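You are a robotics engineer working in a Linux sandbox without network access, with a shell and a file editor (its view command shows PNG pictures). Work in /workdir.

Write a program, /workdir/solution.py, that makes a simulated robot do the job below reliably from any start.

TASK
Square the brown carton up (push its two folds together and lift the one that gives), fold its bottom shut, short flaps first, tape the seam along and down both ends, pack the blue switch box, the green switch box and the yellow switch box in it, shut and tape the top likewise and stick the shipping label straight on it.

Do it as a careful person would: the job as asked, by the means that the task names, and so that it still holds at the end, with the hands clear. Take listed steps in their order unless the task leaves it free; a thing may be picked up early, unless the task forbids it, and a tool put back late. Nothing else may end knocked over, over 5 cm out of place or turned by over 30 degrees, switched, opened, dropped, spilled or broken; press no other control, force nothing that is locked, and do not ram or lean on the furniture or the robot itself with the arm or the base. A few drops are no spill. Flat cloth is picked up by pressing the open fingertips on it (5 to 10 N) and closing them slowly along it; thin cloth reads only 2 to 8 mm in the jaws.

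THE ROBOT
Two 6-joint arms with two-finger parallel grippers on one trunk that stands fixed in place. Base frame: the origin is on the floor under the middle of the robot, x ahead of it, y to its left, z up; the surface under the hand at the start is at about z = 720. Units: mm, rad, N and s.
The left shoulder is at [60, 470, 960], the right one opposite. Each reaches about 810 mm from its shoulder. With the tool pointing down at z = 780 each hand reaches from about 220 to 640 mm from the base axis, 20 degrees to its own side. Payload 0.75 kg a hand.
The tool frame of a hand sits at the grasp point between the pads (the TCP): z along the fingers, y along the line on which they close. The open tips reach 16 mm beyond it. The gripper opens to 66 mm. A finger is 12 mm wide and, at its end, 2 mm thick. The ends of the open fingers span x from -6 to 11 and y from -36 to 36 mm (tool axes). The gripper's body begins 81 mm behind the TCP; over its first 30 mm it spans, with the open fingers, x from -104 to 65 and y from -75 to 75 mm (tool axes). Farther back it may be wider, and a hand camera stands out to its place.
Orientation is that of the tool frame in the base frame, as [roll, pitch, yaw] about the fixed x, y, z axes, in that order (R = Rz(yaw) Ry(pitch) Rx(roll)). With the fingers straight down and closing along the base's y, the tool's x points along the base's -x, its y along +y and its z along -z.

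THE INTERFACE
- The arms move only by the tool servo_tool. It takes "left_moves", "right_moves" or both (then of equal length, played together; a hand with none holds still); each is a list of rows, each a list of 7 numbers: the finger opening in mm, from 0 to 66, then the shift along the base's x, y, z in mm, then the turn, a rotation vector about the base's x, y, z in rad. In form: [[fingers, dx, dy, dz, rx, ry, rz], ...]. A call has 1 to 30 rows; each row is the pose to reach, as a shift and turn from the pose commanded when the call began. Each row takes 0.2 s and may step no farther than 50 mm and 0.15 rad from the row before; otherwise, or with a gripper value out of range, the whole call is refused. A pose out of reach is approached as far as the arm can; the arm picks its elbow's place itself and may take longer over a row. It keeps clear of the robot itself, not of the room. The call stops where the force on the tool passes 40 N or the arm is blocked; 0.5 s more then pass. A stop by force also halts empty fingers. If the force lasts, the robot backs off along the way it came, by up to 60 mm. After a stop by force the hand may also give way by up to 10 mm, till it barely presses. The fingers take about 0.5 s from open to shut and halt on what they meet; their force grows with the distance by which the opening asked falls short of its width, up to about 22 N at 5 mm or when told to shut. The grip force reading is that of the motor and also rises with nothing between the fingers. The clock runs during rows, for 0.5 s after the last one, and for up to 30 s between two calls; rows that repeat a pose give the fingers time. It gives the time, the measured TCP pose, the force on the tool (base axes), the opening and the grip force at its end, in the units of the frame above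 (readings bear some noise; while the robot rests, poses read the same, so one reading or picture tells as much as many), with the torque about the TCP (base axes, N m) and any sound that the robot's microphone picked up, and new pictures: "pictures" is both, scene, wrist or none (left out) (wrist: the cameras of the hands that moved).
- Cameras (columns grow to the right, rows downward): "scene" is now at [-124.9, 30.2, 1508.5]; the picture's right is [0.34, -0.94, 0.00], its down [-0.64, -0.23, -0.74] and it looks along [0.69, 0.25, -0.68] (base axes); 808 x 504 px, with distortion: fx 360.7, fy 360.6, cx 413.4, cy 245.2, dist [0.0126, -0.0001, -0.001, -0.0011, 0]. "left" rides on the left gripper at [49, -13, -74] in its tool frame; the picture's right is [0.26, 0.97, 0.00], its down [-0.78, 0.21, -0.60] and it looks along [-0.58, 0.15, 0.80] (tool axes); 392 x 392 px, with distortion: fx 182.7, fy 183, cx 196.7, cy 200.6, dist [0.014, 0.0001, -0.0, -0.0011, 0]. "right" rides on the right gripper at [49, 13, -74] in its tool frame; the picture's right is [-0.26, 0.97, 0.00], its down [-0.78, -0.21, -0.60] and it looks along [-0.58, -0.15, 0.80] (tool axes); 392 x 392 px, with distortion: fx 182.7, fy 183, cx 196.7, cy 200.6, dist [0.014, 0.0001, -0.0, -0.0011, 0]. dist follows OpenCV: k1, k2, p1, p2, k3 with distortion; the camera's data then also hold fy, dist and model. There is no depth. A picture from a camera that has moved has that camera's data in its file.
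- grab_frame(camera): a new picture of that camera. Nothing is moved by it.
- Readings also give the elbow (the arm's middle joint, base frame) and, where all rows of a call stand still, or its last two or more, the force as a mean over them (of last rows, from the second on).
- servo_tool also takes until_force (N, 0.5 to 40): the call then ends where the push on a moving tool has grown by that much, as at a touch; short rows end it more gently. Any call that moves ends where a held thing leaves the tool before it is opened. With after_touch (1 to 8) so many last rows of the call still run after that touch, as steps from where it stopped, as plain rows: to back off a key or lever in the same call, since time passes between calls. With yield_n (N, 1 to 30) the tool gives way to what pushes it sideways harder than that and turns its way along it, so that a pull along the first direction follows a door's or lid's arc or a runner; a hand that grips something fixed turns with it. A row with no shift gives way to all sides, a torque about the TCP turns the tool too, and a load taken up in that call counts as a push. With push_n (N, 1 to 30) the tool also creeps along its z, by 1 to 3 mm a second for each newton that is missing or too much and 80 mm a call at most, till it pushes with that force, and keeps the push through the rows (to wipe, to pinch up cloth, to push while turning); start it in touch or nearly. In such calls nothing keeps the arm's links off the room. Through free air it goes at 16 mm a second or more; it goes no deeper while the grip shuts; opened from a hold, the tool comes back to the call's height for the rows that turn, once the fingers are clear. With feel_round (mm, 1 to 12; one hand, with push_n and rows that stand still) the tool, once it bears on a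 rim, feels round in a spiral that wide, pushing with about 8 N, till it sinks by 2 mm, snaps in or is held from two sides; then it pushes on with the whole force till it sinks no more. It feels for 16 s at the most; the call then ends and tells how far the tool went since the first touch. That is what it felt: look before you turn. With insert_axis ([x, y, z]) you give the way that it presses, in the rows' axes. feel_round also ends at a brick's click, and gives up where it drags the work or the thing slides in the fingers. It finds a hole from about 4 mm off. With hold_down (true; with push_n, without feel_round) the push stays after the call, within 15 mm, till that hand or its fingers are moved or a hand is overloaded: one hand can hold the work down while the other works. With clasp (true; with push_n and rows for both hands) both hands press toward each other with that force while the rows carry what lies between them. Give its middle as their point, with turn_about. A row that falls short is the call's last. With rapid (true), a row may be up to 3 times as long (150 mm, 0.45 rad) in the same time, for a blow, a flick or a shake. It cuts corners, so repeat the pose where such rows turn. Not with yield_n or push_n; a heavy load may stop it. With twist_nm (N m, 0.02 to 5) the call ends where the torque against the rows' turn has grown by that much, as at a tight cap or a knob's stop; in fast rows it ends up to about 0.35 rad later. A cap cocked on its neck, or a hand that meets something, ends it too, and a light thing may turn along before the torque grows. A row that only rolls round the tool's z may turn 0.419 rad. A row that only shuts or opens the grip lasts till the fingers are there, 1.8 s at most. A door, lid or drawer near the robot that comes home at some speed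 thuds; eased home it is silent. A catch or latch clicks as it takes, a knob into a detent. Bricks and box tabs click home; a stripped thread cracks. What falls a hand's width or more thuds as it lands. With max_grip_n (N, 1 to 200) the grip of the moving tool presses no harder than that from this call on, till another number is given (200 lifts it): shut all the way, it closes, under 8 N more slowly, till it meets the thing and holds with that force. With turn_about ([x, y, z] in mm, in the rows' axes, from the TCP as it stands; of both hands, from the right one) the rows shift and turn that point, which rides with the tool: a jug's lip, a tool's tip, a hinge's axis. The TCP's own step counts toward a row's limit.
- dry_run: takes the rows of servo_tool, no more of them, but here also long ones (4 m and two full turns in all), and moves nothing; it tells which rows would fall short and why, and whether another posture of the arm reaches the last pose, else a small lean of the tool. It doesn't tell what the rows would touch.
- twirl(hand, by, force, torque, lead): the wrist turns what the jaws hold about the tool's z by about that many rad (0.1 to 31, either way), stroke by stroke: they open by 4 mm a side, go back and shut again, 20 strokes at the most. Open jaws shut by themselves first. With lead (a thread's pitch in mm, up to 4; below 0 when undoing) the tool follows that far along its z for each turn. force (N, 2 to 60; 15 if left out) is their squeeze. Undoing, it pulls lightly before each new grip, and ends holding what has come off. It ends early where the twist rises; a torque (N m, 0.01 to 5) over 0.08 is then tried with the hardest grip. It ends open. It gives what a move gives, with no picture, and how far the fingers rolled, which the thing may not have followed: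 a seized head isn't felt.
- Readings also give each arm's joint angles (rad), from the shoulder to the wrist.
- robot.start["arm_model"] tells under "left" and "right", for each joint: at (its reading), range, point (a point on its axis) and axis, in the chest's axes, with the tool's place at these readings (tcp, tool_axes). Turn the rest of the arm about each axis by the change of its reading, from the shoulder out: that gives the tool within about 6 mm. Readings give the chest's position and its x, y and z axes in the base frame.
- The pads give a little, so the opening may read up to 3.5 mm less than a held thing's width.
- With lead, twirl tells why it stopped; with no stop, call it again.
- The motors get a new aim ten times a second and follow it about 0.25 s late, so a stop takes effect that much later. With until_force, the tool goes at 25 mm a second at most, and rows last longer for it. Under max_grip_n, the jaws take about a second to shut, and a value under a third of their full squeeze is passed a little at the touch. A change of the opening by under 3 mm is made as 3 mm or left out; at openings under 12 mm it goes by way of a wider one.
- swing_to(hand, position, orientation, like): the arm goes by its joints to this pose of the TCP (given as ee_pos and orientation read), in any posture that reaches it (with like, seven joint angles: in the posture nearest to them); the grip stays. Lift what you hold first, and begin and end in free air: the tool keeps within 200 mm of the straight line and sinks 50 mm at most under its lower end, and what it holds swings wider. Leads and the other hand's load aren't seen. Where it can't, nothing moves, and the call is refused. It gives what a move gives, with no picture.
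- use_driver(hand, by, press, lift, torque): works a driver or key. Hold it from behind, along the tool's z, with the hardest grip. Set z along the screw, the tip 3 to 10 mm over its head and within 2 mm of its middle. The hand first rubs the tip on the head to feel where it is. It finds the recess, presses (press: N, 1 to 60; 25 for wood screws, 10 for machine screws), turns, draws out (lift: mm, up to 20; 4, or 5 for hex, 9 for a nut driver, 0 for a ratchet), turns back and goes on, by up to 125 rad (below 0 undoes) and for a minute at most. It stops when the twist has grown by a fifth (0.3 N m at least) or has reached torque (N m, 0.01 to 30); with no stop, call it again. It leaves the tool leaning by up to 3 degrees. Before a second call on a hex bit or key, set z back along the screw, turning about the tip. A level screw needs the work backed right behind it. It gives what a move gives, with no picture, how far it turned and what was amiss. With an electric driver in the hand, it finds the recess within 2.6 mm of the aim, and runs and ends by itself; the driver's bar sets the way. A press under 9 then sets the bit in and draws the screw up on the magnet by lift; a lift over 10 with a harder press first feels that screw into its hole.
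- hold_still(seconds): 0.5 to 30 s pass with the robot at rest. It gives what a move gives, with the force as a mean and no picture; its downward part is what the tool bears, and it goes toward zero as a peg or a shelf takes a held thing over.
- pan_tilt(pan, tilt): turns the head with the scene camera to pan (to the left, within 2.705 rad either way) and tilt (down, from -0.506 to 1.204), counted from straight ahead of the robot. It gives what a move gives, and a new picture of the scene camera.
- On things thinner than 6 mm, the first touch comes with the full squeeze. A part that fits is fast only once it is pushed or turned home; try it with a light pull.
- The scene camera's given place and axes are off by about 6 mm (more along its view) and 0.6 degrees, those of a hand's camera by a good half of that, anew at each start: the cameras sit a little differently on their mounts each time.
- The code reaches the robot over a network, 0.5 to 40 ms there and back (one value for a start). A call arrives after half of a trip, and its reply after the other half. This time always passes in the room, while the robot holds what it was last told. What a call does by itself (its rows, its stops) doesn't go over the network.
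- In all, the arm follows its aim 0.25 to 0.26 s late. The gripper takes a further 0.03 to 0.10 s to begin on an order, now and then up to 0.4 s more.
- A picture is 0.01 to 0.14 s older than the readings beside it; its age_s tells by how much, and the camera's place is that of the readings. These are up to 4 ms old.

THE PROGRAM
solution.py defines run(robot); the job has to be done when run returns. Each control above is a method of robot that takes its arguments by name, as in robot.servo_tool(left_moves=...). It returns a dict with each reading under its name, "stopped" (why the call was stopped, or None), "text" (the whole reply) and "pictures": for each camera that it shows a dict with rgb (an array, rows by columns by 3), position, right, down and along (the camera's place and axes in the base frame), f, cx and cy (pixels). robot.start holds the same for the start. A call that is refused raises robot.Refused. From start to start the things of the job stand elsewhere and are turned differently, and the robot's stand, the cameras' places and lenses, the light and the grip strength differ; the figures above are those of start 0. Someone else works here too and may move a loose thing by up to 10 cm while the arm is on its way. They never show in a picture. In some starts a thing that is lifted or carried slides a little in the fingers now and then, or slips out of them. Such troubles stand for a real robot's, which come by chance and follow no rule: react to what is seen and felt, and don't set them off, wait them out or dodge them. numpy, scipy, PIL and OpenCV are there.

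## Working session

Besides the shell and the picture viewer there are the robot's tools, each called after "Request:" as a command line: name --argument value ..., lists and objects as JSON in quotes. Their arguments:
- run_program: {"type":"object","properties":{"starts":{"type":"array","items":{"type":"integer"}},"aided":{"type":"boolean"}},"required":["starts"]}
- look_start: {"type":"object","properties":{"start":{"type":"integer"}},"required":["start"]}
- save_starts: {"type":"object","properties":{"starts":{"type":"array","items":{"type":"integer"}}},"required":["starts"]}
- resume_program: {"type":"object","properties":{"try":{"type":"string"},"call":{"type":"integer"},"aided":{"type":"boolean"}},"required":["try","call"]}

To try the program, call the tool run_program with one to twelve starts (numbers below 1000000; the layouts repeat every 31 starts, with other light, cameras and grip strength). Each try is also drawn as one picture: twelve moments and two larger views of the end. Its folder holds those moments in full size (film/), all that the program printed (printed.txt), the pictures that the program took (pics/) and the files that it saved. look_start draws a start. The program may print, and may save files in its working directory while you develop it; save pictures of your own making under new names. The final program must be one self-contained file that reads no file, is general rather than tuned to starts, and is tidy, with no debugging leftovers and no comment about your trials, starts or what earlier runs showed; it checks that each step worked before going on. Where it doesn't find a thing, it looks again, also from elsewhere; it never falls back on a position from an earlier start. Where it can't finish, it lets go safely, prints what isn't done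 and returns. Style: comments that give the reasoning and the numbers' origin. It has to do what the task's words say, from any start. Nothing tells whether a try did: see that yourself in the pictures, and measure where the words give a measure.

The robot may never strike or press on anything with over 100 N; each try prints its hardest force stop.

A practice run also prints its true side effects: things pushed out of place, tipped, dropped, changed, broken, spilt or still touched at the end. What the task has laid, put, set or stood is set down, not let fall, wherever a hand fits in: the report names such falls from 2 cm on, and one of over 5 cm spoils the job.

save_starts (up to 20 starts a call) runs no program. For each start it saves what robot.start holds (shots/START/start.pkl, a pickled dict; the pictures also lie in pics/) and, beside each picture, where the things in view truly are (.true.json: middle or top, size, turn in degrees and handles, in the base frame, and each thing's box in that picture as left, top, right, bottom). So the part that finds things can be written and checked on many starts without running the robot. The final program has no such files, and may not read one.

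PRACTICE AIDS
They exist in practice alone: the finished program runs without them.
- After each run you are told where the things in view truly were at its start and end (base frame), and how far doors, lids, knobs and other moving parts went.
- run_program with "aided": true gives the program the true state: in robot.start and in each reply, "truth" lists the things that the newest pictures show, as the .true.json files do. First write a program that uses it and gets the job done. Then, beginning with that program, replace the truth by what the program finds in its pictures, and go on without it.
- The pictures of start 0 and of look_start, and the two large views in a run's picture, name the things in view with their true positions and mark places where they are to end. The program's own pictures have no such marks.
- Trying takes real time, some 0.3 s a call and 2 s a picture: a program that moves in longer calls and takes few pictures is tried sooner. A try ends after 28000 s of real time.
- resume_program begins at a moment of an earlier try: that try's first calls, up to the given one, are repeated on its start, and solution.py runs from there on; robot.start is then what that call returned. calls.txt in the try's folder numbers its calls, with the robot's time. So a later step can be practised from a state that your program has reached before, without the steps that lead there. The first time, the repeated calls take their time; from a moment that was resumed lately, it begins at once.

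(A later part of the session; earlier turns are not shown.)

```bash
cd /workdir && cat src/m_pack.py src/o_room.py
```

```text
# ----------------------------------------------------------------------------------------------
# The switch boxes.  A box's frame lies under its middle, x along it; a grip is the hand in that frame.
# ----------------------------------------------------------------------------------------------
BOX_MASS = 0.2
BOX_BALLS = np.array([(x, 0, BOX[2] / 2, 38) for x in (-38, 0, 38)])
FLOOR = 2 * CARD + 0.5             # of the carton, over the bench


def box_grip(dip, ahead=0.0):
    return hand_at(vec(ahead, 0, BOX[2] - 19), aim(0, dip))


# Only at this slant does the hand fit between the long flaps: its camera then ends 110 mm before
# the fingertips and its mount 35 mm beyond them, so the box is held that far beyond its middle.
PACKING_GRIP = box_grip(60, 30)
PLAIN_GRIPS = [box_grip(dip) for dip in (80, 65, 50)] + [box_grip(65, ahead) for ahead in (-36, 30)]
OFF_MIDDLE = 27.0                  # the gripper, 154 mm wide, gets no nearer to an end of the carton
RELAY = vec(350, 20)               # where both hands get at a box with ease
STRETCHED = 1.14                   # rad at the shoulder; leaning out farther, its motor cannot lift a box
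SLOT = 76.0                        # the room that a box needs with the fingers beside it


def reaching(place, grip, opening=OPEN):
    """The hand's way down onto a box at this place."""
    grasp = compose(on_bench(place), grip)
    return [(*raised(grasp, height), opening) for height in (110, 35, 0)]


def way_to_box(job, arm, place, grips, obstacles):
    """The best way down to a box that stands there: its merit, the grip, and the place end for end as it
    suits.  The fingers count as closed on it, as their slanted backs just nudge a close neighbour aside."""
    options = []
    for grip, spot in itertools.product(grips, (place, place + np.pi * Z)):
        path = reaching(spot, grip, BOX[1])
        merit = min(job.merit(arm, path, obstacles), AMPLE)
        if merit > -np.inf:
            merit = min(merit, 250 * (STRETCHED - inverse(arm.side, *path[-1][:2])[1]))
        options.append((merit, grip, spot))
    return max(options, key=lambda option: option[0])


def take_box(job, arm, colour, grip):
    """Lift the box; False if it has gone."""
    place = way_to_box(job, arm, job.places[colour], [grip], job.things(colour))[2]
    job.begin({arm: reaching(place, grip)})
    for stage, speed in ((1, 150), (2, 50)):
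        camera = job.rig.look(arm.side)
        place = Fit(lambda x: [(camera, box_shape(colour, x))], place, (5, 5, 0.06), (14, 9, 6, 4), spacing=4).x
        say('   box',colour,place/(1,1,DEG),round(filled(camera, box_shape(colour, place)),2))
        if filled(camera, box_shape(colour, place)) < 0.7:
            break
        job.move({arm: [reaching(place, grip)[stage]]}, speed)
    else:
        if arm.pose[0][2] < arm.target[0][2] + 7:      # else a finger stands on something
            job.rig.grip(arm, 0, rest=2)
    if not BOX[2] - 6 < arm.width < BOX[1] + 5:
        job.let_go(arm)
        job.move({arm: reaching(place, grip)[:1]})
        job.note(colour, find_box(job.rig.look(arm.side), colour))
        return False
    del job.places[colour]
    job.carried = (arm, colour, place, grip)
    p, R = invert(grip)
    arm.load, arm.held = (BOX_MASS, p + R @ (BOX[2] / 2 * Z)), moved(BOX_BALLS, (p, R))
    job.back_off(arm, 100, 100)
    return True


def set_box_down(job, arm, colour, place, grip):
    path = reaching(place, grip, 0.0)
    job.begin({arm: path})
    job.move({arm: [raised(path[2], 15)]})
    job.move({arm: path[2:]}, 30, push={arm: -1 * Z}, rest=1)
    job.let_go(arm)
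    job.places[colour] = place
    job.back_off(arm, 90)


def place_for_box(job, colour, reserved):
    """An arm, its grip, and a place to which it can bring the box, clear of the reserved balls; or
    None.  Best is one from which the right hand can pack it, else one that the left can come back to."""
    standing = Carton("upright", WORK).shape()
    now, later = job.things(colour), joined(job.things(colour, "carton"), standing)
    others = joined(job.things(colour, "bench"), standing)
    holds = sorted(((way_to_box(job, arm, job.places[colour], [grip], now)[0], arm, grip)
                    for grip in PLAIN_GRIPS for arm in (job.right, job.left)), key=lambda hold: -hold[0])
    holds = [hold[1:] for hold in holds if hold[0] > min(holds[0][0] - 2, 3)]
    # The bench's near edge and its sides may lie close, but what stands on it shows how far it goes.
    across = np.concatenate([shape.centres[:, 1] + s * np.abs(shape.axes[:, 1]).sum(1) for shape in job.shapes() for s in (1, -1)])
    spots = []
    for x, y in sorted(((x, y) for x in range(320, 680, 20) for y in range(-600, 400, 20)), key=lambda s: norm(s - RELAY)):
        for turn in (0, -30, 30, -60, 60, 90):
            spot = vec(x, y, heading(vec(x, y) - shoulder("right")[:2]) + turn * DEG)
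            balls = placed(BOX_BALLS, spot)
            if across.min() + 26 < balls[:, 1].min() and balls[:, 1].max() < across.max() - 26:
                spots.append((min([clearance(balls, others)] + [gap_between(balls, zone) + 6 for zone in reserved]), spot))
    for need, direct in ((AMPLE - 1, True), (3, True), (3, False))[:2 + len(reserved)]:
        for spot in (spot for room, spot in spots if room > need):
            if not direct or way_to_box(job, job.right, spot, [PACKING_GRIP], later)[0] > need:
                for arm, grip in holds:
                    merit, _, place = way_to_box(job, arm, spot, [grip], now if direct else joined(now, later))
                    if merit > need and (direct or arm is job.left):
                        return arm, grip, place
    return None


def shift_box(job, colour, *reserved):
    """Set the box down in a better place; False if there is none."""
    plan = place_for_box(job, colour, reserved)
    say('   shift',colour,job.places[colour]/(1,1,DEG),plan and (plan[0].side,plan[2]/(1,1,DEG)))
    if plan:
        arm, grip, place = plan
        if take_box(job, arm, colour, grip):
            set_box_down(job, arm, colour, place, grip)
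    return bool(plan)


def empty_hands(job):
    """What a mishap has left in a hand goes back where it stood."""
    for arm in job.rig.arms:
        if arm.load and arm.load[0] == BOX_MASS:
            set_box_down(job, *job.carried)
        elif arm.load:
            put_gun_back(job)


def in_carton(carton, x, y):
    """The place of a box that lies across the carton."""
    return vec(*carton.at(x, y, 0)[:2], carton.place[2] + SQUARE)


def look_inside(job):
    """For each box in the carton, from where to where it reaches along the carton."""
    arm, carton = job.right, job.carton
    R = aim(carton.place[2] / DEG + 90, 98)
    job.begin({arm: [(*hand_at(carton.at(0, -35, 205), R, local=CAMERA_AT), OPEN)]})
    camera, (p, R), inside = job.rig.look("right"), carton.pose, {}
    for colour in BOXES:
        place = find_box(camera, colour, FLOOR)
        if place is not None:
            x, y, _ = (on_bench(place)[0] - p) @ R
            half = np.abs(level(place[2] - carton.place[2])) @ BOX / 2
            if abs(x) < LENGTH / 2 and abs(y) < WIDTH / 2:
                inside[colour] = (x - half, x + half)
            say('   inside',colour,np.round((x,y,half)))
    return inside


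def free_span(inside):
    """The stretch of the carton's floor without a box on it that the hand can best get at."""
    ends = [-LENGTH / 2, *np.ravel(sorted(inside.values())), LENGTH / 2]
    return max(zip(ends[::2], ends[1::2]), key=lambda span: np.ptp(np.clip(span, -65, 65)))


def make_room(job, low, high):
    """Push the boxes to the carton's ends with the backs of the fingers."""
    arm, carton = job.right, job.carton

    def pushing(x, height, opening):
        return (*compose(on_bench(in_carton(carton, x, 12), FLOOR + height + 7), box_grip(68, 17)), opening)

    start = np.clip((low + high) / 2, -24, 24)
    job.begin({arm: [pushing(start, 170, 0.0), pushing(start, 0, 0.0)]})
    if not job.carton_stayed():
        return
    job.move({arm: [pushing(start, 130, 0.0), pushing(start, 32, 0.0)]}, 120)
    job.move({arm: [pushing(start, 0, 0.0)]}, 60)
    for edge, x in ((low, -18), (high, 18)):
        if abs(edge) < 50:
            # Opened at a stroke, the fingers would knock the box over.
            job.move({arm: [pushing(start + k * (x - start), 0, arm.opening + k * (OPEN - arm.opening))
                            for k in np.linspace(0.2, 1, 5)]}, 40, rest=1)
            start = x
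    job.move({arm: [pushing(start / 2, 30, OPEN), pushing(start / 2, 170, OPEN)]}, 120)


def put_in(job, x):
    arm, carton = job.right, job.carton

    def carrying(y, height, opening=0.0):
        return (*compose(on_bench(in_carton(carton, x, y), FLOOR + height), PACKING_GRIP), opening)

    job.begin({arm: [carrying(2, 225), carrying(12, 0)]})
    if not job.carton_stayed():
        raise Jammed("the carton has been moved")
    job.move({arm: [carrying(2, 160), carrying(12, 110), carrying(12, 12)]}, 100)
    job.move({arm: [carrying(12, 0)]}, 30, push={arm: -1 * Z}, rest=1)
    job.let_go(arm, 62.0)
    job.move({arm: [carrying(12, 38, 62.0), carrying(12, 170, 62.0), carrying(12, 200, 62.0)]}, 120)


def pack_next(job):
    """One step toward a packed carton; True once all the boxes are seen to lie in it."""
    empty_hands(job)
    if not carton_at_work(job):
        return False
    inside = look_inside(job) if set(BOXES) - set(job.places) else {}
    waiting = [colour for colour in BOXES if colour not in inside]
    if not waiting:
        return True
    colour, (low, high) = waiting[0], free_span(inside)
    # The first box goes toward the left end, the second toward the right, the last between them.
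    x = np.clip((-OFF_MIDDLE, OFF_MIDDLE, (low + high) / 2)[len(inside)], -OFF_MIDDLE, OFF_MIDDLE)
    if min(x - low, high - x) < SLOT / 2:
        make_room(job, low, high)
    elif colour not in job.places:
        job.places[colour] = job.search(colour)
    elif way_to_box(job, job.right, job.places[colour], [PACKING_GRIP], job.things(colour))[0] > 2:
        if take_box(job, job.right, colour, PACKING_GRIP):
            put_in(job, x)
    elif not shift_box(job, colour):
        raise Failed(f"the {colour} box is out of reach")
    return False
# ----------------------------------------------------------------------------------------------
# Making room.  The flat carton lies hemmed in, or askew, or too far off for the left hand, so it
# is slid to where both hands can get at its folds, and boxes in the way are set aside.
# ----------------------------------------------------------------------------------------------
HANDY = vec(390, -160, -87 * DEG)          # where both arms are stiffest along the carton
NEAREST = 348                              # x of its middle; nearer, it would overhang the bench too far
SLIDING = 6.0                              # N on each hand
BENCH_FRICTION = 0.4


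def footprint(length, width):
    """Points that fill a rectangle just over the bench, as balls of no size."""
    return np.array([(u, v, 20, 0) for u in np.linspace(-length / 2, length / 2, 13) for v in np.linspace(-width / 2, width / 2, 9)])


FLAT_PRINT = footprint(LENGTH + WIDTH, 2 * (LONG_CREASE + FLAP))
OPEN_PRINT = footprint(LENGTH + 30, 2 * (LONG_CREASE + FLAP))


def apart(a, b):
    """How far a corner of the flat carton moves from one place to the other, roughly."""
    return norm((b - a) * (1, 1, 230))


def between(*places, step=25.0):
    return np.vstack([np.linspace(a, b, 2 + int(apart(a, b) / step)) for a, b in zip(places, places[1:])])


def plan_room(job):
    """The places through which to slide the carton (none, if it lies well); the boxes that have to go,
    each with whether it blocks that slide; and balls that fill all the room that is needed."""
    start = job.carton.place
    things = {name: bulk_of(name, place) for name, place in job.places.items()}
    hands = np.vstack([hand_balls(pose[:2], OPEN) for stage in fold_stages(job, np.zeros(3))[1:] for pose in stage.values()]) - (0, 0, BENCH, 0)
    hands = hands[hands[:, 2] - hands[:, 3] < 95]
    at_start = {name: clearance(placed(FLAT_PRINT, start), shape) for name, shape in things.items()}

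    def needed(goal):
        return np.vstack([placed(hands, goal), placed(OPEN_PRINT, *between(goal, WORK, step=80)[:-1])])

    def cost(goal, way):
        """1 for a slide, 3 for each box to be moved, and more for each thing that is passed closely."""
        total = bool(way) + apart(goal, HANDY) / 250 + sum(map(apart, [start] + way, way)) / 500
        swept = placed(FLAT_PRINT, *between(start, *way)) if way else placed(FLAT_PRINT, goal)
        for name, shape in things.items():
            room = clearance(needed(goal) if name in BOXES else placed(hands, goal), shape) + (0 if way else 6)
            room = min(room, clearance(swept, shape) + max(12 - at_start[name], 0))
            squeeze_ = max(14 - room, 0) / 5 if room > 6 else 30 - room
            total += min(squeeze_, 3) if name in BOXES else squeeze_
        return total

    def in_reach(goal, room=AMPLE):        # the rising flaps must also miss the robot's table
        return clearance(placed(footprint(340, 262), goal), FURNITURE) > room - 6 and \
            all(job.merit(arm, path, FURNITURE) > room for arm, path in together(*fold_stages(job, goal)).items())

    handy = abs(start[2] - HANDY[2]) < 22 * DEG and in_reach(start, 5)     # a slide ends a few mm off its goal
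    best = (cost(start, []) if handy else np.inf, start, [])
    goals = [vec(x, y, angle * DEG) for x in range(NEAREST, 470, 12) for y in range(-280, -80, 12) for angle in range(-105, -69, 5)]
    for least, goal in sorted(((cost(goal, []) + 1 + apart(start, goal) / 500, goal) for goal in goals), key=lambda g: g[0]):
        if least >= best[0]:
            break
        if apart(start, goal) > 8 and in_reach(goal):
            turning = [vec(*spot[:2] + shift, angle) for spot in (start, goal) for shift in ((0, 0), (40, 0), (-40, 0), (0, 40), (0, -40))
                       for angle in (start[2], goal[2])]
            ways = [[goal]] + [[a, b, goal] for a, b in zip(turning[::2], turning[1::2])
                               if abs(goal[2] - start[2]) > 15 * DEG and a[0] >= min(start[0], NEAREST)]
            best = min(best, *((cost(goal, way), goal, way) for way in ways), key=lambda b: b[0])
    total, goal, way = best
    say('   room',round(total,1),start/(1,1,DEG),[w/(1,1,DEG) for w in way])
    if total > 20:
        raise Failed("there is no room to square the carton up")
    swept = placed(FLAT_PRINT, *between(start, *way)) if way else placed(FLAT_PRINT, goal)
    boxes = {name: clearance(swept, things[name]) <= min(6, at_start[name] - 6) for name in BOXES if name in things}
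    boxes = {name: on_way for name, on_way in boxes.items() if on_way or clearance(needed(goal), things[name]) <= 6 * bool(way)}
    return way, boxes, np.vstack([swept, needed(goal), placed(OPEN_PRINT, WORK, LYING)])


def pressing_on(arm, spot, dip, skew, place, height=0.0):
    """A shut hand on this spot of the flat carton, skewed so far from pointing away from its shoulder."""
    p, R = on_bench(place, np.interp(spot[0], (-190, -30), (7.7, 13.4)) + height)      # its folded walls gape a little
    point = p + R @ vec(*spot, 0)
    return hand_at(point, aim(heading(point - shoulder(arm.side)) / DEG + skew, dip), 0.0, TIP_LOWEST)


def pressing_ways(job, arm, places):
    """Spots by which this hand can take the carton along, each with its worth and the hand's path."""
    obstacles, ways = job.things("carton", "bench"), []
    for spot in [vec(u, v) for u in (-170, -135, -85, 0, 85, 135, 170) for v in (0, -60, 60, -110, 110)]:
        for dip, skew in ((80, 0), (72, 0), (72, 30), (72, -30), (65, 0), (65, 30), (65, -30), (60, 0)):
            path = [pressing_on(arm, spot, dip, skew, *stage) for stage in ((places[0], 70), (places[0], 12), *zip(places), (places[-1], 60))]
            # Nearer to the robot than 280 the carton may overhang the bench.
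            if all(pose[0][0] > 280 and joint_room(inverse(arm.side, *pose[:2])) > 0.08 for pose in path) and job.merit(arm, path, obstacles) > 5:
                ways.append((spot, 3 * dip - 0.3 * abs(spot[1]), path))     # steep fingers grip best, and walls are firmer than flaps
                break
    return ways


def sliding_paths(job, places):
    """For each hand, a way onto the carton, along with it and off it; None if there is none."""
    lefts = pressing_ways(job, job.left, places)
    pairs = [(min(norm(a - b), 260) + worth_a + worth_b, left, right)       # only hands far apart can turn it
             for b, worth_b, right in (pressing_ways(job, job.right, places) if lefts else ()) for a, worth_a, left in lefts if norm(a - b) > 150]
    for _, left, right in sorted(pairs, key=lambda pair: -pair[0]):
        if all(gap_between(arm_balls(job.left, inverse("left", *a[:2]), 0), arm_balls(job.right, inverse("right", *b[:2]), 0)) > 15
               for a, b in zip(left, right)):
            return {job.left: left, job.right: right}
    return None


def slide(job, way):
    """Slide the flat carton through these places, or as far as one setting of the hands allows."""
    places = between(job.carton.place, *way, step=45)
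    paths = next(filter(None, (sliding_paths(job, places[:count]) for count in range(len(places), 1, -1))), None)
    if paths is None:                      # too far off for one hand: the other draws it nearer, unturned
        places = between(places[0], vec(*way[-1][:2], places[0][2]), step=45)
        ways = [(worth - norm(spot), arm, path) for arm in job.rig.arms for spot, worth, path in pressing_ways(job, arm, places)]
        if not ways:
            raise Failed("the flat carton is out of the hands' reach")
        paths = dict([max(ways, key=lambda w: w[0])[1:]])
    count = min(map(len, paths.values())) - 3
    say('   slide',count,'of',len(places),*[(np.round(p[2][0]),round(np.arcsin(-p[2][1][2,2])/DEG)) for p in paths.values()])
    job.begin(paths)
    if not job.carton_stayed():
        return
    down = {arm: -SLIDING * Z for arm in paths}
    job.move({arm: path[1:2] for arm, path in paths.items()}, 100)
    job.move({arm: path[2:3] for arm, path in paths.items()}, 30, push=down, rest=1)
    # Each millimetre by which the card is not where it was thought would change the push by 3 N.
    paths = {arm: [raised(pose, arm.pose[0][2] - arm.target[0][2]) for pose in path] for arm, path in paths.items()}
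    for n in range(3, count + 2):
        steps = {arm: path[n][0] - path[n - 1][0] for arm, path in paths.items()}
        job.move({arm: path[n:n + 1] for arm, path in paths.items()}, 60,
                 push={arm: down[arm] + BENCH_FRICTION * SLIDING * step / max(norm(step), 5) for arm, step in steps.items()})
    job.move({arm: [arm.target] for arm in paths}, push=down, rest=1)
    job.move({arm: path[-1:] for arm, path in paths.items()}, 80)
    job.carton = Carton("lying", places[count - 1], FOLDED)


def room_made(job):
    """One step toward room for squaring up; True once there is that room."""
    way, boxes, reserved = plan_room(job)
    if not any(shift_box(job, colour, reserved) for colour in boxes):
        if any(boxes.values()) or (boxes and not way):
            raise Failed("there is no room for the boxes")
        if way:
            slide(job, way)
    return not (boxes or way)
```

```bash
cd /workdir && cat src/l_turn.py src/n_label.py src/i_square.py; cat dev/full.py; cat dev/load.py; cat build.py brief.sh seg.sh
```

```text
# ----------------------------------------------------------------------------------------------
# Turning the carton over.  It is clasped by its end walls and laid on its back, then stood up again.
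# ----------------------------------------------------------------------------------------------
LYING = vec(430, -200, -90 * DEG)          # turned from WORK, so that the right wrist bends less
LAID_DOWN = Carton("upright", LYING).changed(stance="lying")
CLASP = 7.0        # N: the carton weighs 1 N, and a fingertip sinks into its card from about 10 N


def clasping(arm, frame, roll, dip, gap=0.0):
    """A shut hand on its end wall, nearly square to it, since only the fingers' very ends have
    friction.  The spot is one from which the carton would hang back down, so it ends on its back
    whether it turns with the fingertips or swings between them."""
    s = SIDE[arm.side]
    return (*compose(frame, hand_at(vec(-s * (LENGTH / 2 + CARD + gap), -56, -12), rot_x(roll * DEG) @ aim(90 - 90 * s, dip))), 0.0)


def move_carton(job, goal):
    """Clasp the standing carton, and lay it on its back or else slide it, to be as the goal is."""
    carton, tilt = job.carton, SQUARE * (goal.stance == "lying")
    start, frames, lift = carton.pose, [], 18 * np.sin(tilt)       # of the back flap's edge, its lowest, over the bench
    for k in np.linspace(0, 1, 7):
        height = lift + carton.foot * np.cos(k * tilt) + (WIDTH / 2 + CARD) * np.sin(k * tilt)
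        frames.append(compose(on_bench(carton.place + k * (goal.place - carton.place), height), (np.zeros(3), rot_x(-k * tilt))))
    down = raised(frames[-1], -lift)
    paths = {arm: job.best(arm, [
        [raised(clasping(arm, start, roll, dip, 40), 30), clasping(arm, start, roll, dip, 14),
         *(clasping(arm, frame, roll, dip) for frame in (start, *frames, down)),
         clasping(arm, down, roll, dip, 14), raised(clasping(arm, down, roll, dip, 45), 40)]
        for dip in dips for roll in (45, 30, 60, 15, 75)], "carton") for arm, dips in ((job.left, (8, 0, 15)), (job.right, (15, 8, 20)))}
    job.begin(paths)
    if not job.carton_stayed():
        return

    def go(first, last, newtons, speed, **options):
        job.move({arm: path[first:last] for arm, path in paths.items()}, speed, **options,
                 push={arm: SIDE[arm.side] * newtons * start[1][:, 0] for arm in paths})

    go(1, 2, 0, 100)
    for newtons in (2, CLASP):
        go(2, 3, newtons, 30, rest=1)
    go(3, 6, CLASP, 70)
    go(6, -3, CLASP, 70)
    go(-3, -2, CLASP, 30, rest=1)
    go(-3, -2, 2, 30)
    go(-2, None, 0, 80)
    job.carton = goal


def carton_at_work(job):
    """Look at the standing carton.  True if it is where the hands reach all of it; else it is slid there."""
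    job.look_round()
    held, job.carton = job.carton, job.carton.sprung()
    carton = job.find_carton(held) if held.flaps[:4].min() > 80 * DEG else job.find_carton()       # tape may hold shut flaps
    if norm(carton.place[:2] - WORK[:2]) < 35 and abs(carton.place[2] - WORK[2]) < 10 * DEG:
        return True
    move_carton(job, carton.changed(place=WORK))
    return False
# ----------------------------------------------------------------------------------------------
# The label.  Its near end sticks out of the feeder by 20 mm, where the left hand pinches it.
# ----------------------------------------------------------------------------------------------
BITE = 11.0
LABEL_OFF_SEAM = 35.0              # it then lies on one flap, along the seam, 10 mm from the edge


def on_label(place, height, skew, roll, opening, back=0.0):
    """The left hand at the near end of a label.  It dips by the slant of its fingers' backs."""
    point = vec(*place[:2], height) + (BITE - LABEL[0] / 2) * level(place[2]) - back * level(place[2] + skew * DEG)
    return hand_at(point, aim(place[2] / DEG + skew, 26, roll), opening)


def peeling(place, *grip):
    return [on_label(place, FEEDER_TOP + height, *grip, opening, back) for height, opening, back in
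            ((80, 24, 45), (3, 24, 35), (0, 24, 0), (15, 0, 0), (40, 0, 10), (150, 0, 35))]


def laying(place, top, *grip):
    """The label droops, so its far end touches first, and sticks; the hand then sinks round that end."""
    return [on_label(place, top + height, *grip, opening, back) for height, opening, back in
            ((120, 0, -4), (75, 0, -4), (48, 0, -4), (10, 0, 3), (12, 14, 3), (13, 14, 40), (70, 14, 80))]


def pressing(place, top, x, height=0.0):
    """The right hand's fingertips across the label."""
    return hand_at(vec(*place[:2], top + height) + x * level(place[2]), aim(place[2] / DEG, 90), 50.0)


def label_place(carton, side):
    return vec(*carton.at(0, side * LABEL_OFF_SEAM, 0)[:2], carton.place[2])


def label_seen(job, place, height, skew=0.0, droop=0.0):
    """The place of the label as the right hand's camera sees it from above, or None.  Its near end is
    so high, and it droops along the fingers; what counts is its far edge, which sticks first."""
    spot = vec(*place[:2], height + 175) + 25 * level(place[2])
    job.begin({job.right: [hand_at(spot, aim(place[2] / DEG, 103), OPEN, CAMERA_AT)]})
    camera, hinge = job.rig.look("right"), vec(BITE - LABEL[0] / 2, 0, 0)

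    def shape(x):
        return block("white", LABEL, -hinge).posed(
            compose(on_bench(x, height - BENCH), (hinge, from_rotvec(x[3] * level(skew * DEG + SQUARE)))))

    fit = Fit(lambda x: [(camera, shape(x))], (*place, droop), (8, 8, 0.15, 0.01 + droop / 5), (30, 20, 12, 8, 5), spacing=4)
    label = shape(fit.x)
    angle = heading(label.axes[0][:, 1]) - SQUARE
    seen = vec(*(label.centres[0] + label.axes[0][:, 0] - (LABEL[0] / 2 - 20 * droop) * level(angle))[:2], place[2] + wrap(angle - place[2]))
    say('   label',place/(1,1,DEG),fit.x/(1,1,DEG,DEG),seen/(1,1,DEG),round(fit.share,2),round(filled(camera,label),2))
    return seen if fit.share > 0.4 and filled(camera, label) > 0.8 else None


def stick_label(job):
    job.look_round()
    left, right, carton = job.left, job.right, job.find_carton()
    source, top = job.places["label"], carton.at(0, 0, CARD / 2)[2]
    options = []
    for skew in (0, 15, -15, 30, -30):
        for roll in (90, -90):
            peel = job.merit(left, peeling(source, skew, roll), job.things("label"))
            for side in (1, -1):
                lay = job.merit(left, laying(label_place(carton, side), top, skew, roll), job.things("carton"))
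                options.append((min(peel, lay, AMPLE) - 0.01 * abs(skew), side, (skew, roll)))
    _, side, grip = max(options, key=lambda option: option[0])
    say('   plan',_,side,grip)
    job.begin({left: peeling(source, *grip)})
    camera = job.rig.look("left")
    source = Fit(lambda x: [(camera, LABEL_SHAPE.posed(on_bench(x)))], source, (4, 4, 0.04), (12, 8, 5, 3), spacing=4).x
    say('   source',job.places['label']/(1,1,DEG),source/(1,1,DEG),filled(camera, LABEL_SHAPE.posed(on_bench(source))))
    if filled(camera, LABEL_SHAPE.posed(on_bench(source))) < 0.7:
        return False
    path = peeling(source, *grip)
    job.move({left: path[1:2]}, 100)
    job.move({left: path[2:3]}, 40)
    job.rig.grip(left, 0, rest=2)
    job.move({left: path[3:5]}, 30)
    job.move({left: path[5:]}, 80)
    p, R = compose(invert(path[2][:2]), on_bench(source, FEEDER_TOP - BENCH - 15))
    left.held = [(*(p + R @ vec(x, 0, 0)), 40) for x in (-10, 30)]

    goal = label_place(carton, side)
    job.begin({left: laying(goal, top, *grip)})
    job.move({left: laying(goal, top, *grip)[1:2]}, 80)
    left.held = ()
    seen = label_seen(job, goal, top + 75, grip[0], 0.55)
    if seen is None:
        raise Jammed("the label is not in the hand")
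    aimed = 2 * goal - seen
    path = laying(aimed, top, *grip)
    job.move({left: path[1:2]}, 40)
    job.move({left: path[2:4]}, 25)
    job.move({right: [pressing(goal, top, 25, 70), pressing(goal, top, 25, 8)]}, 100)
    job.move({right: [pressing(goal, top, 25)]}, 30, push={right: -10 * Z}, rest=1)
    job.move({left: path[4:5]}, 30, rest=1)
    job.move({left: path[5:6]}, 30)
    job.move({left: path[6:]}, 100)
    for x in (48, 0, -25, -48):
        job.move({right: [raised(right.target, 10), pressing(goal, top, x, 10)]}, 80)
        job.move({right: [pressing(goal, top, x)]}, 30, push={right: -10 * Z}, rest=1)
    job.back_off(right, 70)
    seen = label_seen(job, goal, top)
    if seen is None or abs(wrap(seen[2] - goal[2])) > 10 * DEG:
        print("The label does not seem to lie straight on the carton.")
    return True
# ----------------------------------------------------------------------------------------------
# Squaring the carton up, and standing it on its top flaps.
# ----------------------------------------------------------------------------------------------
# With the camera underneath, these edges of the fingertips lead and hang lowest; tool frame.
TIP_LEADING, TIP_LOWEST = vec(-3, 0, 16), vec(8.5, 0, 16)
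# The push has a lever of only 3 mm on the flat carton, and loses it unless the leading edges bite
# each fold between its two layers.  The left hand's does so when it rests on the bench.  The right
# hand's has 2 mm to spare either way, and tries these heights over the layers' parting in turn.
BITES = (1.2, 0.0, 2.4, 1.2, -1.2, 3.5)
# The creases spring back by two fifths, so the carton is pushed to their stop at 135.  For that its left
# fold is lifted, or the left wall would lean on the hand.  Each stage: corner angle, tilt of the
# front wall, its shift toward the right, dips of the left and the right hand, and the push in N.
FLAT, AJAR = (2, 0, 0, 73, 73), (10, 0, 0, 73, 73)
PARTING = ((*FLAT, 10), (*AJAR, 10), (*AJAR, 16), (*AJAR, 22))
OPENING = ((25, 0, 0, 73, 78, 11), (45, 0, 0, 70, 86, 7), (65, 0, 25, 64, 90, 5), (82, 0, 55, 52, 90, 4),
           (100, 15, 65, 46, 90, 4), (120, 35, 70, 45, 84, 4), (135, 50, 70, 45, 76, 4))
EASING = ((115, 26, 70, 44, 84, 2), (100, 8, 70, 43, 88, 2), (92, 0, 70, 43, 88, 2))
CORNERS = [angle * DEG for angle in (2, 25, 50, 70, 90)]       # to try in looking how far it has opened


def fold_hands(job, place, corner, tilt, shift, left_dip, right_dip, gap=0.0, bite=0.0):
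    """Open hands at the two folds of a carton that lay flat at this place; angles in degrees."""
    along = level(place[2])
    pivot = on_bench(place, CARD)[0] + along * ((LENGTH - WIDTH) / 2 + shift)     # the front wall's right end
    left = pivot - LENGTH * (along * np.cos(tilt * DEG) - Z * np.sin(tilt * DEG))
    right = pivot + WIDTH * (along * np.cos((corner - tilt) * DEG) + Z * np.sin((corner - tilt) * DEG))
    p, R = hand_at(left - along * (gap + 2), aim(place[2] / DEG, left_dip), local=TIP_LEADING)
    p[2] = left[2] - (1.5 if corner > 50 or gap else 3) - (R @ TIP_LOWEST)[2]
    return {job.left: (p, R, OPEN),
            job.right: hand_at(right + along * gap + bite * Z, aim(place[2] / DEG + 180, right_dip), OPEN, TIP_LEADING)}


def stage_at(corner):
    """The stage, without its push, at which the hands meet a carton that is open so far."""
    return (corner, 0, 0, *(np.interp(corner, [0] + [s[0] for s in OPENING], [73] + [s[n] for s in OPENING]) for n in (3, 4)))


def fold_stages(job, place, corner=FLAT[0]):
    """All the poses of squaring up, from above the folds on."""
    beside = fold_hands(job, place, *stage_at(corner), gap=10)
    return [{arm: raised(pose, 70) for arm, pose in beside.items()}, beside] \
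        + [fold_hands(job, place, *stage[:5]) for stage in OPENING + EASING if stage[0] > corner]


def square_up(job, bite):
    """True if the carton now stands open.  An earlier try may have left it part of the way."""
    left, right, corner = job.left, job.right, max(job.carton.corner / DEG, FLAT[0])
    along = level(job.carton.place[2])
    place = job.carton.place + WIDTH / 2 * (1 - np.cos(corner * DEG)) * along
    job.begin(together(*fold_stages(job, place, corner)))
    if not job.carton_stayed():
        return False
    left.point = right.point = TIP_LEADING
    for gap, speed in ((10, 80), (3, 30)):
        job.move(together(fold_hands(job, place, *stage_at(corner), gap, bite)), speed)

    def squeeze(*stage):
        """False if the hands ran on, as they do once a fold has slipped by, or fell short.  From
        half open on the push is too light to tell."""
        hands, newtons = fold_hands(job, place, *stage[:5], bite=bite), stage[5]
        way = unit(hands[right][0] - hands[left][0])
        job.move(together(hands), 60, rest=int(stage[0] < 30), push={left: newtons * way - 2.5 * Z * (stage[0] < 50), right: -newtons * way})
        ran_on = sum(SIDE[arm.side] * (arm.pose[0] - arm.target[0]) @ way for arm in hands)
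        say('   squeeze',round(stage[0]),stage[5],round(ran_on,1),*[round((a.pose[0]+a.pose[1]@TIP_LEADING)[2]-BENCH,1) for a in hands])
        return -12 < ran_on < 5 + 0.7 * newtons or stage[0] > 50

    squeeze(*stage_at(corner), 3)
    # The right fold is the one that gives: lifted a little, the folded walls part under the push.
    held = all(squeeze(*stage) for stage in PARTING * bool(corner < 8) + tuple(s for s in OPENING if s[0] > corner))
    if held:
        job.rig.call("hold_still", seconds=15)     # card creeps while it is held
        for stage in EASING:
            squeeze(*stage)
        job.carton = Carton("lying", place + along * (EASING[-1][2] - WIDTH / 2 * (1 - np.cos(80 * DEG))), 80 * DEG)
    elif sum(SIDE[arm.side] * (arm.pose[0] - arm.target[0]) @ along for arm in (left, right)) < 0:
        squeeze(*stage_at(corner), 5)              # it has not parted, and is laid down again
    job.move({left: [raised(left.target, by) for by in (5 * Z - 10 * along, 70 * Z - 25 * along)],
              right: [raised(right.target, by) for by in (4 * Z + (50 if held else 10) * along, 60 * Z + 80 * along)]}, 80)
    left.point = right.point = TIP
    job.park()
    job.find_carton(corners=CORNERS, within=80.0, turn=16)
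    return job.carton.corner > 60 * DEG


def hoist_hand(carton, edge, turn, bend, lift, roll):
    """The hand that pinches the back wall's free flap, bent outward by `bend`, with the carton
    turned so far from lying to standing (both in degrees) about the front top flap's edge, and
    that edge so high over the given place."""
    p, R = on_bench(edge, lift)
    R = R @ rot_x(SQUARE - turn * DEG)
    crease = p + R @ vec(0, WIDTH * np.sin(carton.corner) + 1.5 * CARD, LONG_CREASE + carton.foot)
    R = R @ rot_x(-bend * DEG)
    return hand_at(crease + R[:, 2] * 48, R @ aim(90, 90, roll), 0.0)


def stand_up(job, stance):
    arm, carton = job.right, job.carton
    goal = vec(*WORK[:2], carton.place[2] + wrap(WORK[2] - carton.place[2], np.pi))
    here = carton.place + carton.foot * level(carton.place[2] + SQUARE)
    there = goal - (WIDTH / 2 * np.sin(carton.corner) + CARD) * level(goal[2] + SQUARE)
    # Dragged sideways the carton would fold up again, so it is carried, and then turned about its
    # edge, which does not slide.  The flap is bent at first to keep the hand off the robot's
    # table, and later so that its spring turns the hanging carton ahead of that arc.
    stages = ((here, 0, 35, 0), (here, 16, 19, 0), (here, 32, 3, 25), (there, 52, 30, 15),
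              (there, 70, 15, 3), (there, 90, 0, 0))
    outward, paths = carton.pose[1][:, 2], []
    for roll in (-90, 90):
        hoist = [hoist_hand(carton, *stage, roll) for stage in stages]
        # The lower finger goes in under the level flap, and lifts it as the fingers shut.
        paths.append([(*raised(hoist[0], out * outward - down * Z)[:2], opening)
                      for out, down, opening in ((100, 22, OPEN), (0, 22, OPEN), (0, 10, 25))] + hoist)
    path = max(paths, key=lambda poses: arm.plan(poses)[1])
    job.begin({arm: path})
    if not job.carton_stayed():
        return
    job.move({arm: path[1:2]}, 80)
    job.move({arm: path[2:4]}, 25, rest=2)
    say('   pinch',arm.width)
    if arm.width < 0.3:
        raise Jammed("the fingers missed the flap")
    job.move({arm: path[4:]}, 90)
    say('   pinch',arm.width)
    job.carton = carton.changed(stance=stance, place=goal)
    job.rig.grip(arm, 30, rest=1)
    job.back_off(arm, 70)
SPY=()
LAST=99
def main(rig,job):
    global STEPS
    STEPS=STEPS[:LAST+1]
    work(job,rig.first); rig.look(); rig.T('label','blue','green','yellow','gun')
import sys,pickle,glob; sys.path.insert(0,'/workdir/dev')
from lib import *
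np.set_printoptions(suppress=True,precision=1,linewidth=200)
_c={}
import os
def rdir(run): return f'/workdir/runs/{run}' if os.path.isdir(f'/workdir/runs/{run}') else sorted(glob.glob(f'/workdir/runs/{run}*'))[0]
def recs(run):
    if run not in _c:
        o={}
        with open(rdir(run)+'/log.pkl','rb') as f:
            while True:
                try: r=pickle.load(f); o[r['n']]=r
                except EOFError: break
        _c[run]=o
    return _c[run]
def rig_at(run,n):
    d=rdir(run); r=recs(run)[n]
    class B: start=r['reading']
    rig=Rig(B); arms,rig.head,rig.mem=pickle.load(open(f'{d}/state_{n:03d}.pkl','rb'))
    for a,s in zip(rig.arms,arms): a.__dict__.update(s)
    rig.truth={t['name'].replace('brown carton','c').replace(' switch box',''):dict(t,n=n) for t in r.get('truth') or []}; rig.n=n
    return rig
def cam_at(run,n):
    d=rdir(run); r=recs(run)[n]; rig=rig_at(run,n); (c,p),=r['cams'].items()
    cam=Camera(dict(p,rgb=cv2.imread(f'{d}/c{n:03d}_{c}.png')[:,:,::-1].copy()),rig,c); cam.rig=rig; return cam
def ortho(cam,pose,us,vs,h,sc=3,grid=20):
    U,V=np.meshgrid(np.arange(us[0],us[1],1/sc),np.arange(vs[1],vs[0],-1/sc))
    px=cam.project(pose[0]+np.stack([U,V,np.full_like(U,h)],-1)@pose[1].T).astype(np.float32)
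    im=cv2.remap(np.ascontiguousarray(cam.rgb[:,:,::-1]),px,None,cv2.INTER_CUBIC)
    if grid:
        for u in range(int(np.ceil(us[0]/grid))*grid,us[1],grid):
            for v in range(int(np.ceil(vs[0]/grid))*grid,vs[1],grid): cv2.drawMarker(im,(int((u-us[0])*sc),int((vs[1]-v)*sc)),(0,255,255) if u==0 or v==0 else (255,255,0),cv2.MARKER_CROSS,5)
    return im
def overlay(camera,shapes,sc=2,im=None,col=(255,0,255)):
    if im is None: im=cv2.resize(np.ascontiguousarray(camera.rgb[:,:,::-1]),None,fx=sc,fy=sc,interpolation=cv2.INTER_CUBIC)
    for sh in shapes:
        for u in sh.outline(camera,3)[2]: cv2.circle(im,tuple(int(v) for v in np.round((u+.5)*sc-.5)),0,col,-1)
    return im
def sheet(ims,cols,name='/workdir/v/b.png'):
    h=max(i.shape[0] for i in ims); w=max(i.shape[1] for i in ims); o=np.zeros((h*-(-len(ims)//cols),w*cols,3),np.uint8)
    for k,i in enumerate(ims): o[k//cols*h:k//cols*h+i.shape[0],k%cols*w:k%cols*w+i.shape[1]]=i
    cv2.imwrite(name,o)
#!/usr/bin/env python3
"""build.py [script.py [NAME=VALUE ...]] : library + dev harness + script -> solution.py ; 'final' -> library only, without say()"""
import sys,glob,re
lib='\n\n'.join(open(f).read().rstrip('\n')+'\n' for f in sorted(glob.glob('/workdir/src/*.py')))
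open('/workdir/dev/lib.py','w').write(lib)
if len(sys.argv)>1:
    if sys.argv[1]=='final':
        out=''.join(l for l in lib.splitlines(True) if not re.match(r'\s*(.*; )?say\(',l))
    else:
        out=lib+'\n\n'+open('/workdir/dev/harness.py').read()+'\n\n'+open(sys.argv[1]).read()+'\n'.join(sys.argv[2:])+'\n'
    compile(out,'solution.py','exec'); open('/workdir/solution.py','w').write(out)
#!/bin/bash
# brief.sh RUN : the gist of each log
for d in /workdir/runs/$1*; do echo "--- $(basename $d)"; grep -E "${G:-STEP|TROUBLE|GAVE|  room |  shift|tape [slr]|inside [a-z]|  label \[|calls|line [0-9]|Error|heard.*(thud|crack)|  stopped|left the|blocked|force on}" $d/log.txt | sed 's/array//g;s/  */ /g;s/== STEP \([0-9]\).* call /S\1@/;s/^ room \([0-9.]*\).*\[\]$/ room ok/;s/^ room .*/ r/;s/\([0-9]\)\.[0-9]\b/\1/g' | cut -c1-${W:-90} | tr '\n' '|' | cut -c1-${C:-1500}; echo; done
#!/bin/bash
# seg.sh RUN FROM TO : the log between two calls
awk -v a=$2 -v b=$3 '{ if (match($0,/^ *(T#|#|!)[0-9]+/)) { s=substr($0,RSTART,RLENGTH); gsub(/[^0-9]/,"",s); n=s+0 } if (n>=a && n<=b) print }' /workdir/runs/$1*/log.txt | grep -Ev "${X:-tight|^ *!.*rip}" | sed "s/array//g;s/  */ /g;s/'rip',* */r/g" | cut -c1-${W:-150}
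```

```bash
cd /workdir && cat dev/harness.py; ./seg.sh 093_start98 282 330 | head -70
```

```text
import pickle as _pk, glob as _glob, os as _os, time as _time, traceback as _tb, sys as _sys
np.set_printoptions(suppress=True,precision=1,linewidth=220)
def say(*a):
    with open('log.txt','a') as f: print(*a,file=f)
def _where():
    fs=[f.name for f in _tb.extract_stack()[:-2] if f.filename.endswith('solution.py')]
    fs=[f for f in fs if f not in('play','move','swing','run','main','call','grip','<module>','<lambda>','<listcomp>','<dictcomp>','look')]
    return '.'.join(fs[-2:])
def _plain(o):
    if isinstance(o,tuple) and o and isinstance(o[0],Arm): return ('Arm',o[0].side,*o[1:])
    if isinstance(o,Carton): return ('Carton',dict(o.__dict__))
    return o
def _unplain(o):
    if isinstance(o,tuple) and len(o)==2 and isinstance(o[0],str) and o[0]=='Carton':
        c=Carton('lying',(0,0,0)); c.__dict__.update(o[1]); return c
    return o
def _find_resume(st):
    key=lambda r:np.r_[r['time_s']/50,r['left_joint angles'],r['right_joint angles']]; best=(9e9,)
    for d in sorted(_glob.glob('/workdir/runs/*'))[-90:]:
        if _os.path.exists(d+'/idx.txt'):
            for row in np.loadtxt(d+'/idx.txt',ndmin=2):
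                e=np.abs(row[1:]-key(st)).sum()
                if (e<best[0]-1e-3 or e<best[0]+1e-6 and d==best[1]) and _os.path.exists(f'{d}/state_{int(row[0]):03d}.pkl'): best=(e,d,int(row[0]))
    say('match',round(best[0],4)); return best[1:]
class DevRig(Rig):
    def __init__(s,robot):
        super().__init__(robot); s.n=0; s.mem={}; s.truth={}; s.t0=_time.time(); s.job=Job(s); s.last=s.lastw=''
        s.note(robot.start)
        s.first=0
        if robot.start['time_s']>0:
            d,s.n=_find_resume(robot.start); say('resumed',d,s.n)
            arms,s.head,s.mem=_pk.load(open(f'{d}/state_{s.n:03d}.pkl','rb'))
            for a,e in zip(s.arms,arms): a.__dict__.update(e)
            s.job.__dict__.update({k:_unplain(v) for k,v in s.mem.get('job',{}).items()})
            if getattr(s.job,'carried',None): s.job.carried=(getattr(s,s.job.carried[1]),*s.job.carried[2:])
            s.first=([0]+[int(l.split()[2]) for l in open(d+'/log.txt') if l.startswith('== STEP') and int(l.split()[-1])<=s.n])[-1]
    def note(s,r):
        for t in r.get('truth') or []: s.truth[t['name'].replace('brown carton','c').replace(' switch box','')]=dict(t,n=s.n)
    def state(s):
        s.mem['job']={k:_plain(v) for k,v in s.job.__dict__.items() if k not in('rig','left','right')}
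        return ([{k:v for k,v in a.__dict__.items() if k!='rig'} for a in s.arms],s.head,s.mem)
    def save(s): _pk.dump(s.state(),open(f'state_{s.n:03d}.pkl','wb'))
    def call(s,name,**kw):
        s.save(); r=super().call(name,**kw); s.n+=1; s.last=r['text'] if name=='servo_tool' else s.last; s.note(r); s.reply=r
        rec={k:v for k,v in r.items() if k not in('pictures',)}; rec.update(n=s.n,what=name,where=_where(),reading={k:v for k,v in s.reading.items() if k not in('pictures','text','truth','arm_model')})
        rec['cams']={c:{k:v for k,v in p.items() if k!='rgb'} for c,p in (r.get('pictures') or {}).items()}
        for c,p in (r.get('pictures') or {}).items(): cv2.imwrite(f'c{s.n:03d}_{c}.png',p['rgb'][:,:,::-1])
        with open('idx.txt','a') as f: print(s.n,s.reading['time_s']/50,*s.reading['left_joint angles'],*s.reading['right_joint angles'],file=f)
        with open('log.pkl','ab') as f: _pk.dump(rec,f)
        for l in r['text'].split('\n'):
            if 'heard' in l or 'short' in l or 'left the' in l: say(f'   !{s.n}',l[:160])
        if name=='grab_frame' and r.get('truth') and 'survey' not in rec['where'] and 'take_views' not in rec['where']: s.brief(kw['camera'])
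        return r
    def brief(s,cam):
        t={k:v for k,v in s.truth.items() if v['n']==s.n}; f=lambda k:('%.0f'%t[k]['now'] if k in t else '?')
        w=[t[k]['now'] if 'back' not in k else 180-t[k]['now'] for k in ('c left wall','c right wall','c back wall') if k in t]
        b=t.get('c'); m=[(vec(*t[a]['centre'])+t[c]['centre'])/2 for a,c in (('c','c back wall'),('c left wall','c right wall')) if a in t and c in t]
        say(f'   T#{s.n}',*['%.0f'%v for v in w[:1]],'b',*[f(f'c {q} bottom flap') for q in('front','left','back','right')],'t',*[f(f'c {q} top flap') for q in('front','left','back','right')],'@',*(['%.0f'%v for v in m[0]] if m else '?'),('y%.0f t%s'%(b['yaw'],b['tilt'])) if b else '',('| label %s y%s t%s'%tuple(t['shipping label'].get(k) for k in('centre','yaw','tilt'))) if 'shipping label' in t and 'label' in s.lastw else '')
    def play(s,rows,*a,**kw):
        ok=super().play(rows,*a,**kw); w=s.lastw=_where()
        line=f"#{s.n} {w[-14:]} "
        for arm in sorted(rows,key=lambda a:a.side):
            p,R=arm.pose; t,T=arm.target
            f=lambda v:' '.join('%.0f'%x for x in v)
            line+=f"{arm.side[0].upper()} {f(arm.tip)} e {f(p-t)} a{norm(to_rotvec(R@T.T))/DEG:.0f} F {f(arm.force)} w{arm.width:.0f} | "
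        for arm,steps in rows.items():
            o=[b for b in s.arms if b is not arm][0]; oth=[bulk_of(k,v) for k,v in s.job.places.items()]
            held,arm.held=arm.held,(arm.held[:10] if len(arm.held)==30 else arm.held)
            c=min(clearance(arm_balls(arm,q),joined(FURNITURE,BENCH_TOP)) for q,_ in steps); g=min(gap_between(arm_balls(arm,q),arm_balls(o,rows[o][i][0] if o in rows else o.goal)) for i,(q,_) in enumerate(steps))
            t=min(clearance(arm_balls(arm,q),joined(*oth)) for q,_ in steps) if oth and not any(k in w for k in('box','gun','label','let_go')) else 99
            arm.held=held
            if min(c,g,t)<ROOM: say(f'   tight {s.n} {w[-20:]} {arm.side[0]} furn {c:.0f} arms {g:.0f} things {t:.0f}')
        if not ok or not (w.endswith('travel') or 'take_views' in w or 'survey' in w): say(line,(s.reply['stopped'] or '')[:90])
        s.save()
        if SPY and any(k in w for k in SPY) and not w.endswith('travel') and not w.endswith('begin'): s.look()
        return ok
    def T(s,*names):
        for k,t in sorted(s.truth.items()):
            if any(n in k for n in names): say('     ',k,t['n'],t.get('centre'),t.get('yaw'),t.get('tilt'))
SPY=(); ROOM=-3
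_fc=find_carton
def find_carton(*a,**k):
    f=_fc(*a,**k); say('     found',None if f is None else f'{f.stance} {f.place/(1,1,DEG)} corner {f.corner/DEG:.0f} flaps {np.round(f.flaps[:4]/DEG)} share {f.share:.2f}'); return f
def run(robot):
    rig=DevRig(robot)
    try: main(rig,rig.job)
    except Exception:
        say('\n'.join(l.replace('  File ','').split('solution.py')[-1] for l in _tb.format_exc().split('\n')[3:] if l[:4]!='    '))
    rig.save(); say('calls',rig.n,'sim',round(rig.reading['time_s']),'real',round(_time.time()-rig.t0),'cpu',round(_time.process_time()))
def qs(goals): say('   q',*[f"{a.side[0]}{np.round(inverse(a.side,*g[:2],a.goal),2).tolist() if inverse(a.side,*g[:2],a.goal) is not None else None}" for a,g in goals.items()])
 T#282 92 b ? ? ? ? t ? ? 0 0 @ ? y-69 t90 
 found upright [ 413.6 -201.2 -68.3] corner 90 flaps [ 0. 6. -2. 2.] share 0.77
== STEP 6 packing the boxes call 282
 T#283 92 b ? ? ? ? t ? ? 0 0 @ ? y-69 t90 
 T#284 92 b ? ? ? ? t ? ? 0 0 @ ? y-69 t90 
 found upright [ 413.3 -200.6 -68.6] corner 90 flaps [ 0. 6. -1. 1.] share 0.74
 shift blue [ 560.1 -451.2 64.4] ('right', ([ 600. , -140. , 61.4]))
#286 take_box.begin R 559 -450 856 e -1 1 -1 a0 F 4 0 0 w66 | 
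 T#287 92 b 90 90 90 90 t -5 ? 0 0 @ 409 -201 772 y-69 t90 
 box blue [ 561.6 -451.9 244.2] 0.05
#288 ake_box.let_go R 559 -450 856 e -1 1 -1 a0 F 4 0 -0 w66 | 
#289 t_box.take_box R 561 -450 856 e -1 2 -1 a0 F -6 -2 -0 w66 | 
 T#290 92 b 90 90 90 90 t -5 ? 0 0 @ 409 -201 772 y-69 t90 
 T#292 92 b ? ? ? ? t ? ? 0 0 @ ? y-69 t90 
 T#293 92 b ? ? ? ? t ? ? 0 0 @ ? y-69 t90 
 found upright [ 413.4 -200.8 -68.4] corner 90 flaps [ 0. 6. -1. 2.] share 0.75
 T#295 92 b 90 90 90 ? t -5 0 0 0 @ 409 -201 772 y-69 t90 
 T#297 92 b ? ? ? ? t ? ? 0 0 @ ? y-69 t90 
 T#298 92 b ? ? ? ? t ? ? 0 0 @ ? y-69 t90 
 T#299 92 b ? ? ? ? t ? ? 0 0 @ ? y-69 t90 
 found upright [ 413.3 -200.5 -68.5] corner 90 flaps [ 0. 6. -1. 1.] share 0.74
 shift blue [ 560. -451.2 64.4] ('right', ([ 600. , -140. , 61.4]))
 T#301 92 b 90 90 90 90 t -5 ? 0 0 @ 409 -201 772 y-69 t90 
 box blue [ 561.9 -452.1 244.1] 0.05
#302 ake_box.let_go R 560 -450 857 e -0 1 -0 a0 F -6 -1 -0 w66 | 
#303 t_box.take_box R 562 -451 856 e 0 2 -1 a0 F -6 -2 -1 w66 | 
 T#304 92 b 90 90 90 90 t -5 ? 0 0 @ 409 -201 772 y-69 t90 
 T#306 92 b ? ? ? ? t ? ? 0 0 @ ? y-69 t90 
 T#307 92 b ? ? ? ? t ? ? 0 0 @ ? y-69 t90 
 found upright [ 413.3 -200.6 -68.5] corner 90 flaps [ 0. 6. -1. 1.] share 0.74
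 T#309 92 b 90 90 90 ? t -5 0 0 0 @ 409 -201 772 y-69 t90 
 T#311 92 b ? ? ? ? t ? ? 0 0 @ ? y-69 t90 
 T#312 92 b ? ? ? ? t ? ? 0 0 @ ? y-69 t90 
 T#313 92 b ? ? ? ? t ? ? 0 0 @ ? y-69 t90 
 found upright [ 413.3 -200.5 -68.5] corner 90 flaps [ 0. 6. -1. 1.] share 0.74
 shift blue [ 560.1 -451.2 64.4] ('right', ([ 600. , -140. , 61.4]))
 T#315 92 b 90 90 90 90 t -5 ? 0 0 @ 409 -201 772 y-69 t90 
 box blue [ 561.7 -452. 244. ] 0.03
#316 ake_box.let_go R 559 -450 857 e -1 1 0 a0 F -4 -1 0 w66 | 
#317 t_box.take_box R 561 -450 857 e -1 2 -0 a1 F -7 -2 -0 w66 | 
 T#318 92 b 90 90 90 90 t -5 ? 0 0 @ 409 -201 772 y-69 t90 
 T#320 92 b ? ? ? ? t ? ? 0 0 @ ? y-69 t90 
 T#321 92 b ? ? ? ? t ? ? 0 0 @ ? y-69 t90 
 found upright [ 413.3 -200.6 -68.5] corner 90 flaps [ 0. 6. -1. 1.] share 0.74
 T#323 92 b 90 90 90 ? t -5 0 0 0 @ 409 -201 772 y-69 t90 
 T#325 92 b ? ? ? ? t ? ? 0 0 @ ? y-69 t90 
 T#326 92 b ? ? ? ? t ? ? 0 0 @ ? y-69 t90 
 T#327 92 b ? ? ? ? t ? ? 0 0 @ ? y-69 t90 
 found upright [ 413.3 -200.6 -68.5] corner 90 flaps [ 0. 6. -1. 1.] share 0.74
 shift blue [ 560. -451.3 64.4] ('right', ([ 600. , -140. , 61.4]))
 T#329 92 b 90 90 90 90 t -5 ? 0 0 @ 409 -201 772 y-69 t90 
 box blue [ 561.8 -452.1 243.9] 0.03
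#330 ake_box.let_go R 560 -451 856 e 0 0 -1 a0 F -6 -1 -1 w66 | 
```

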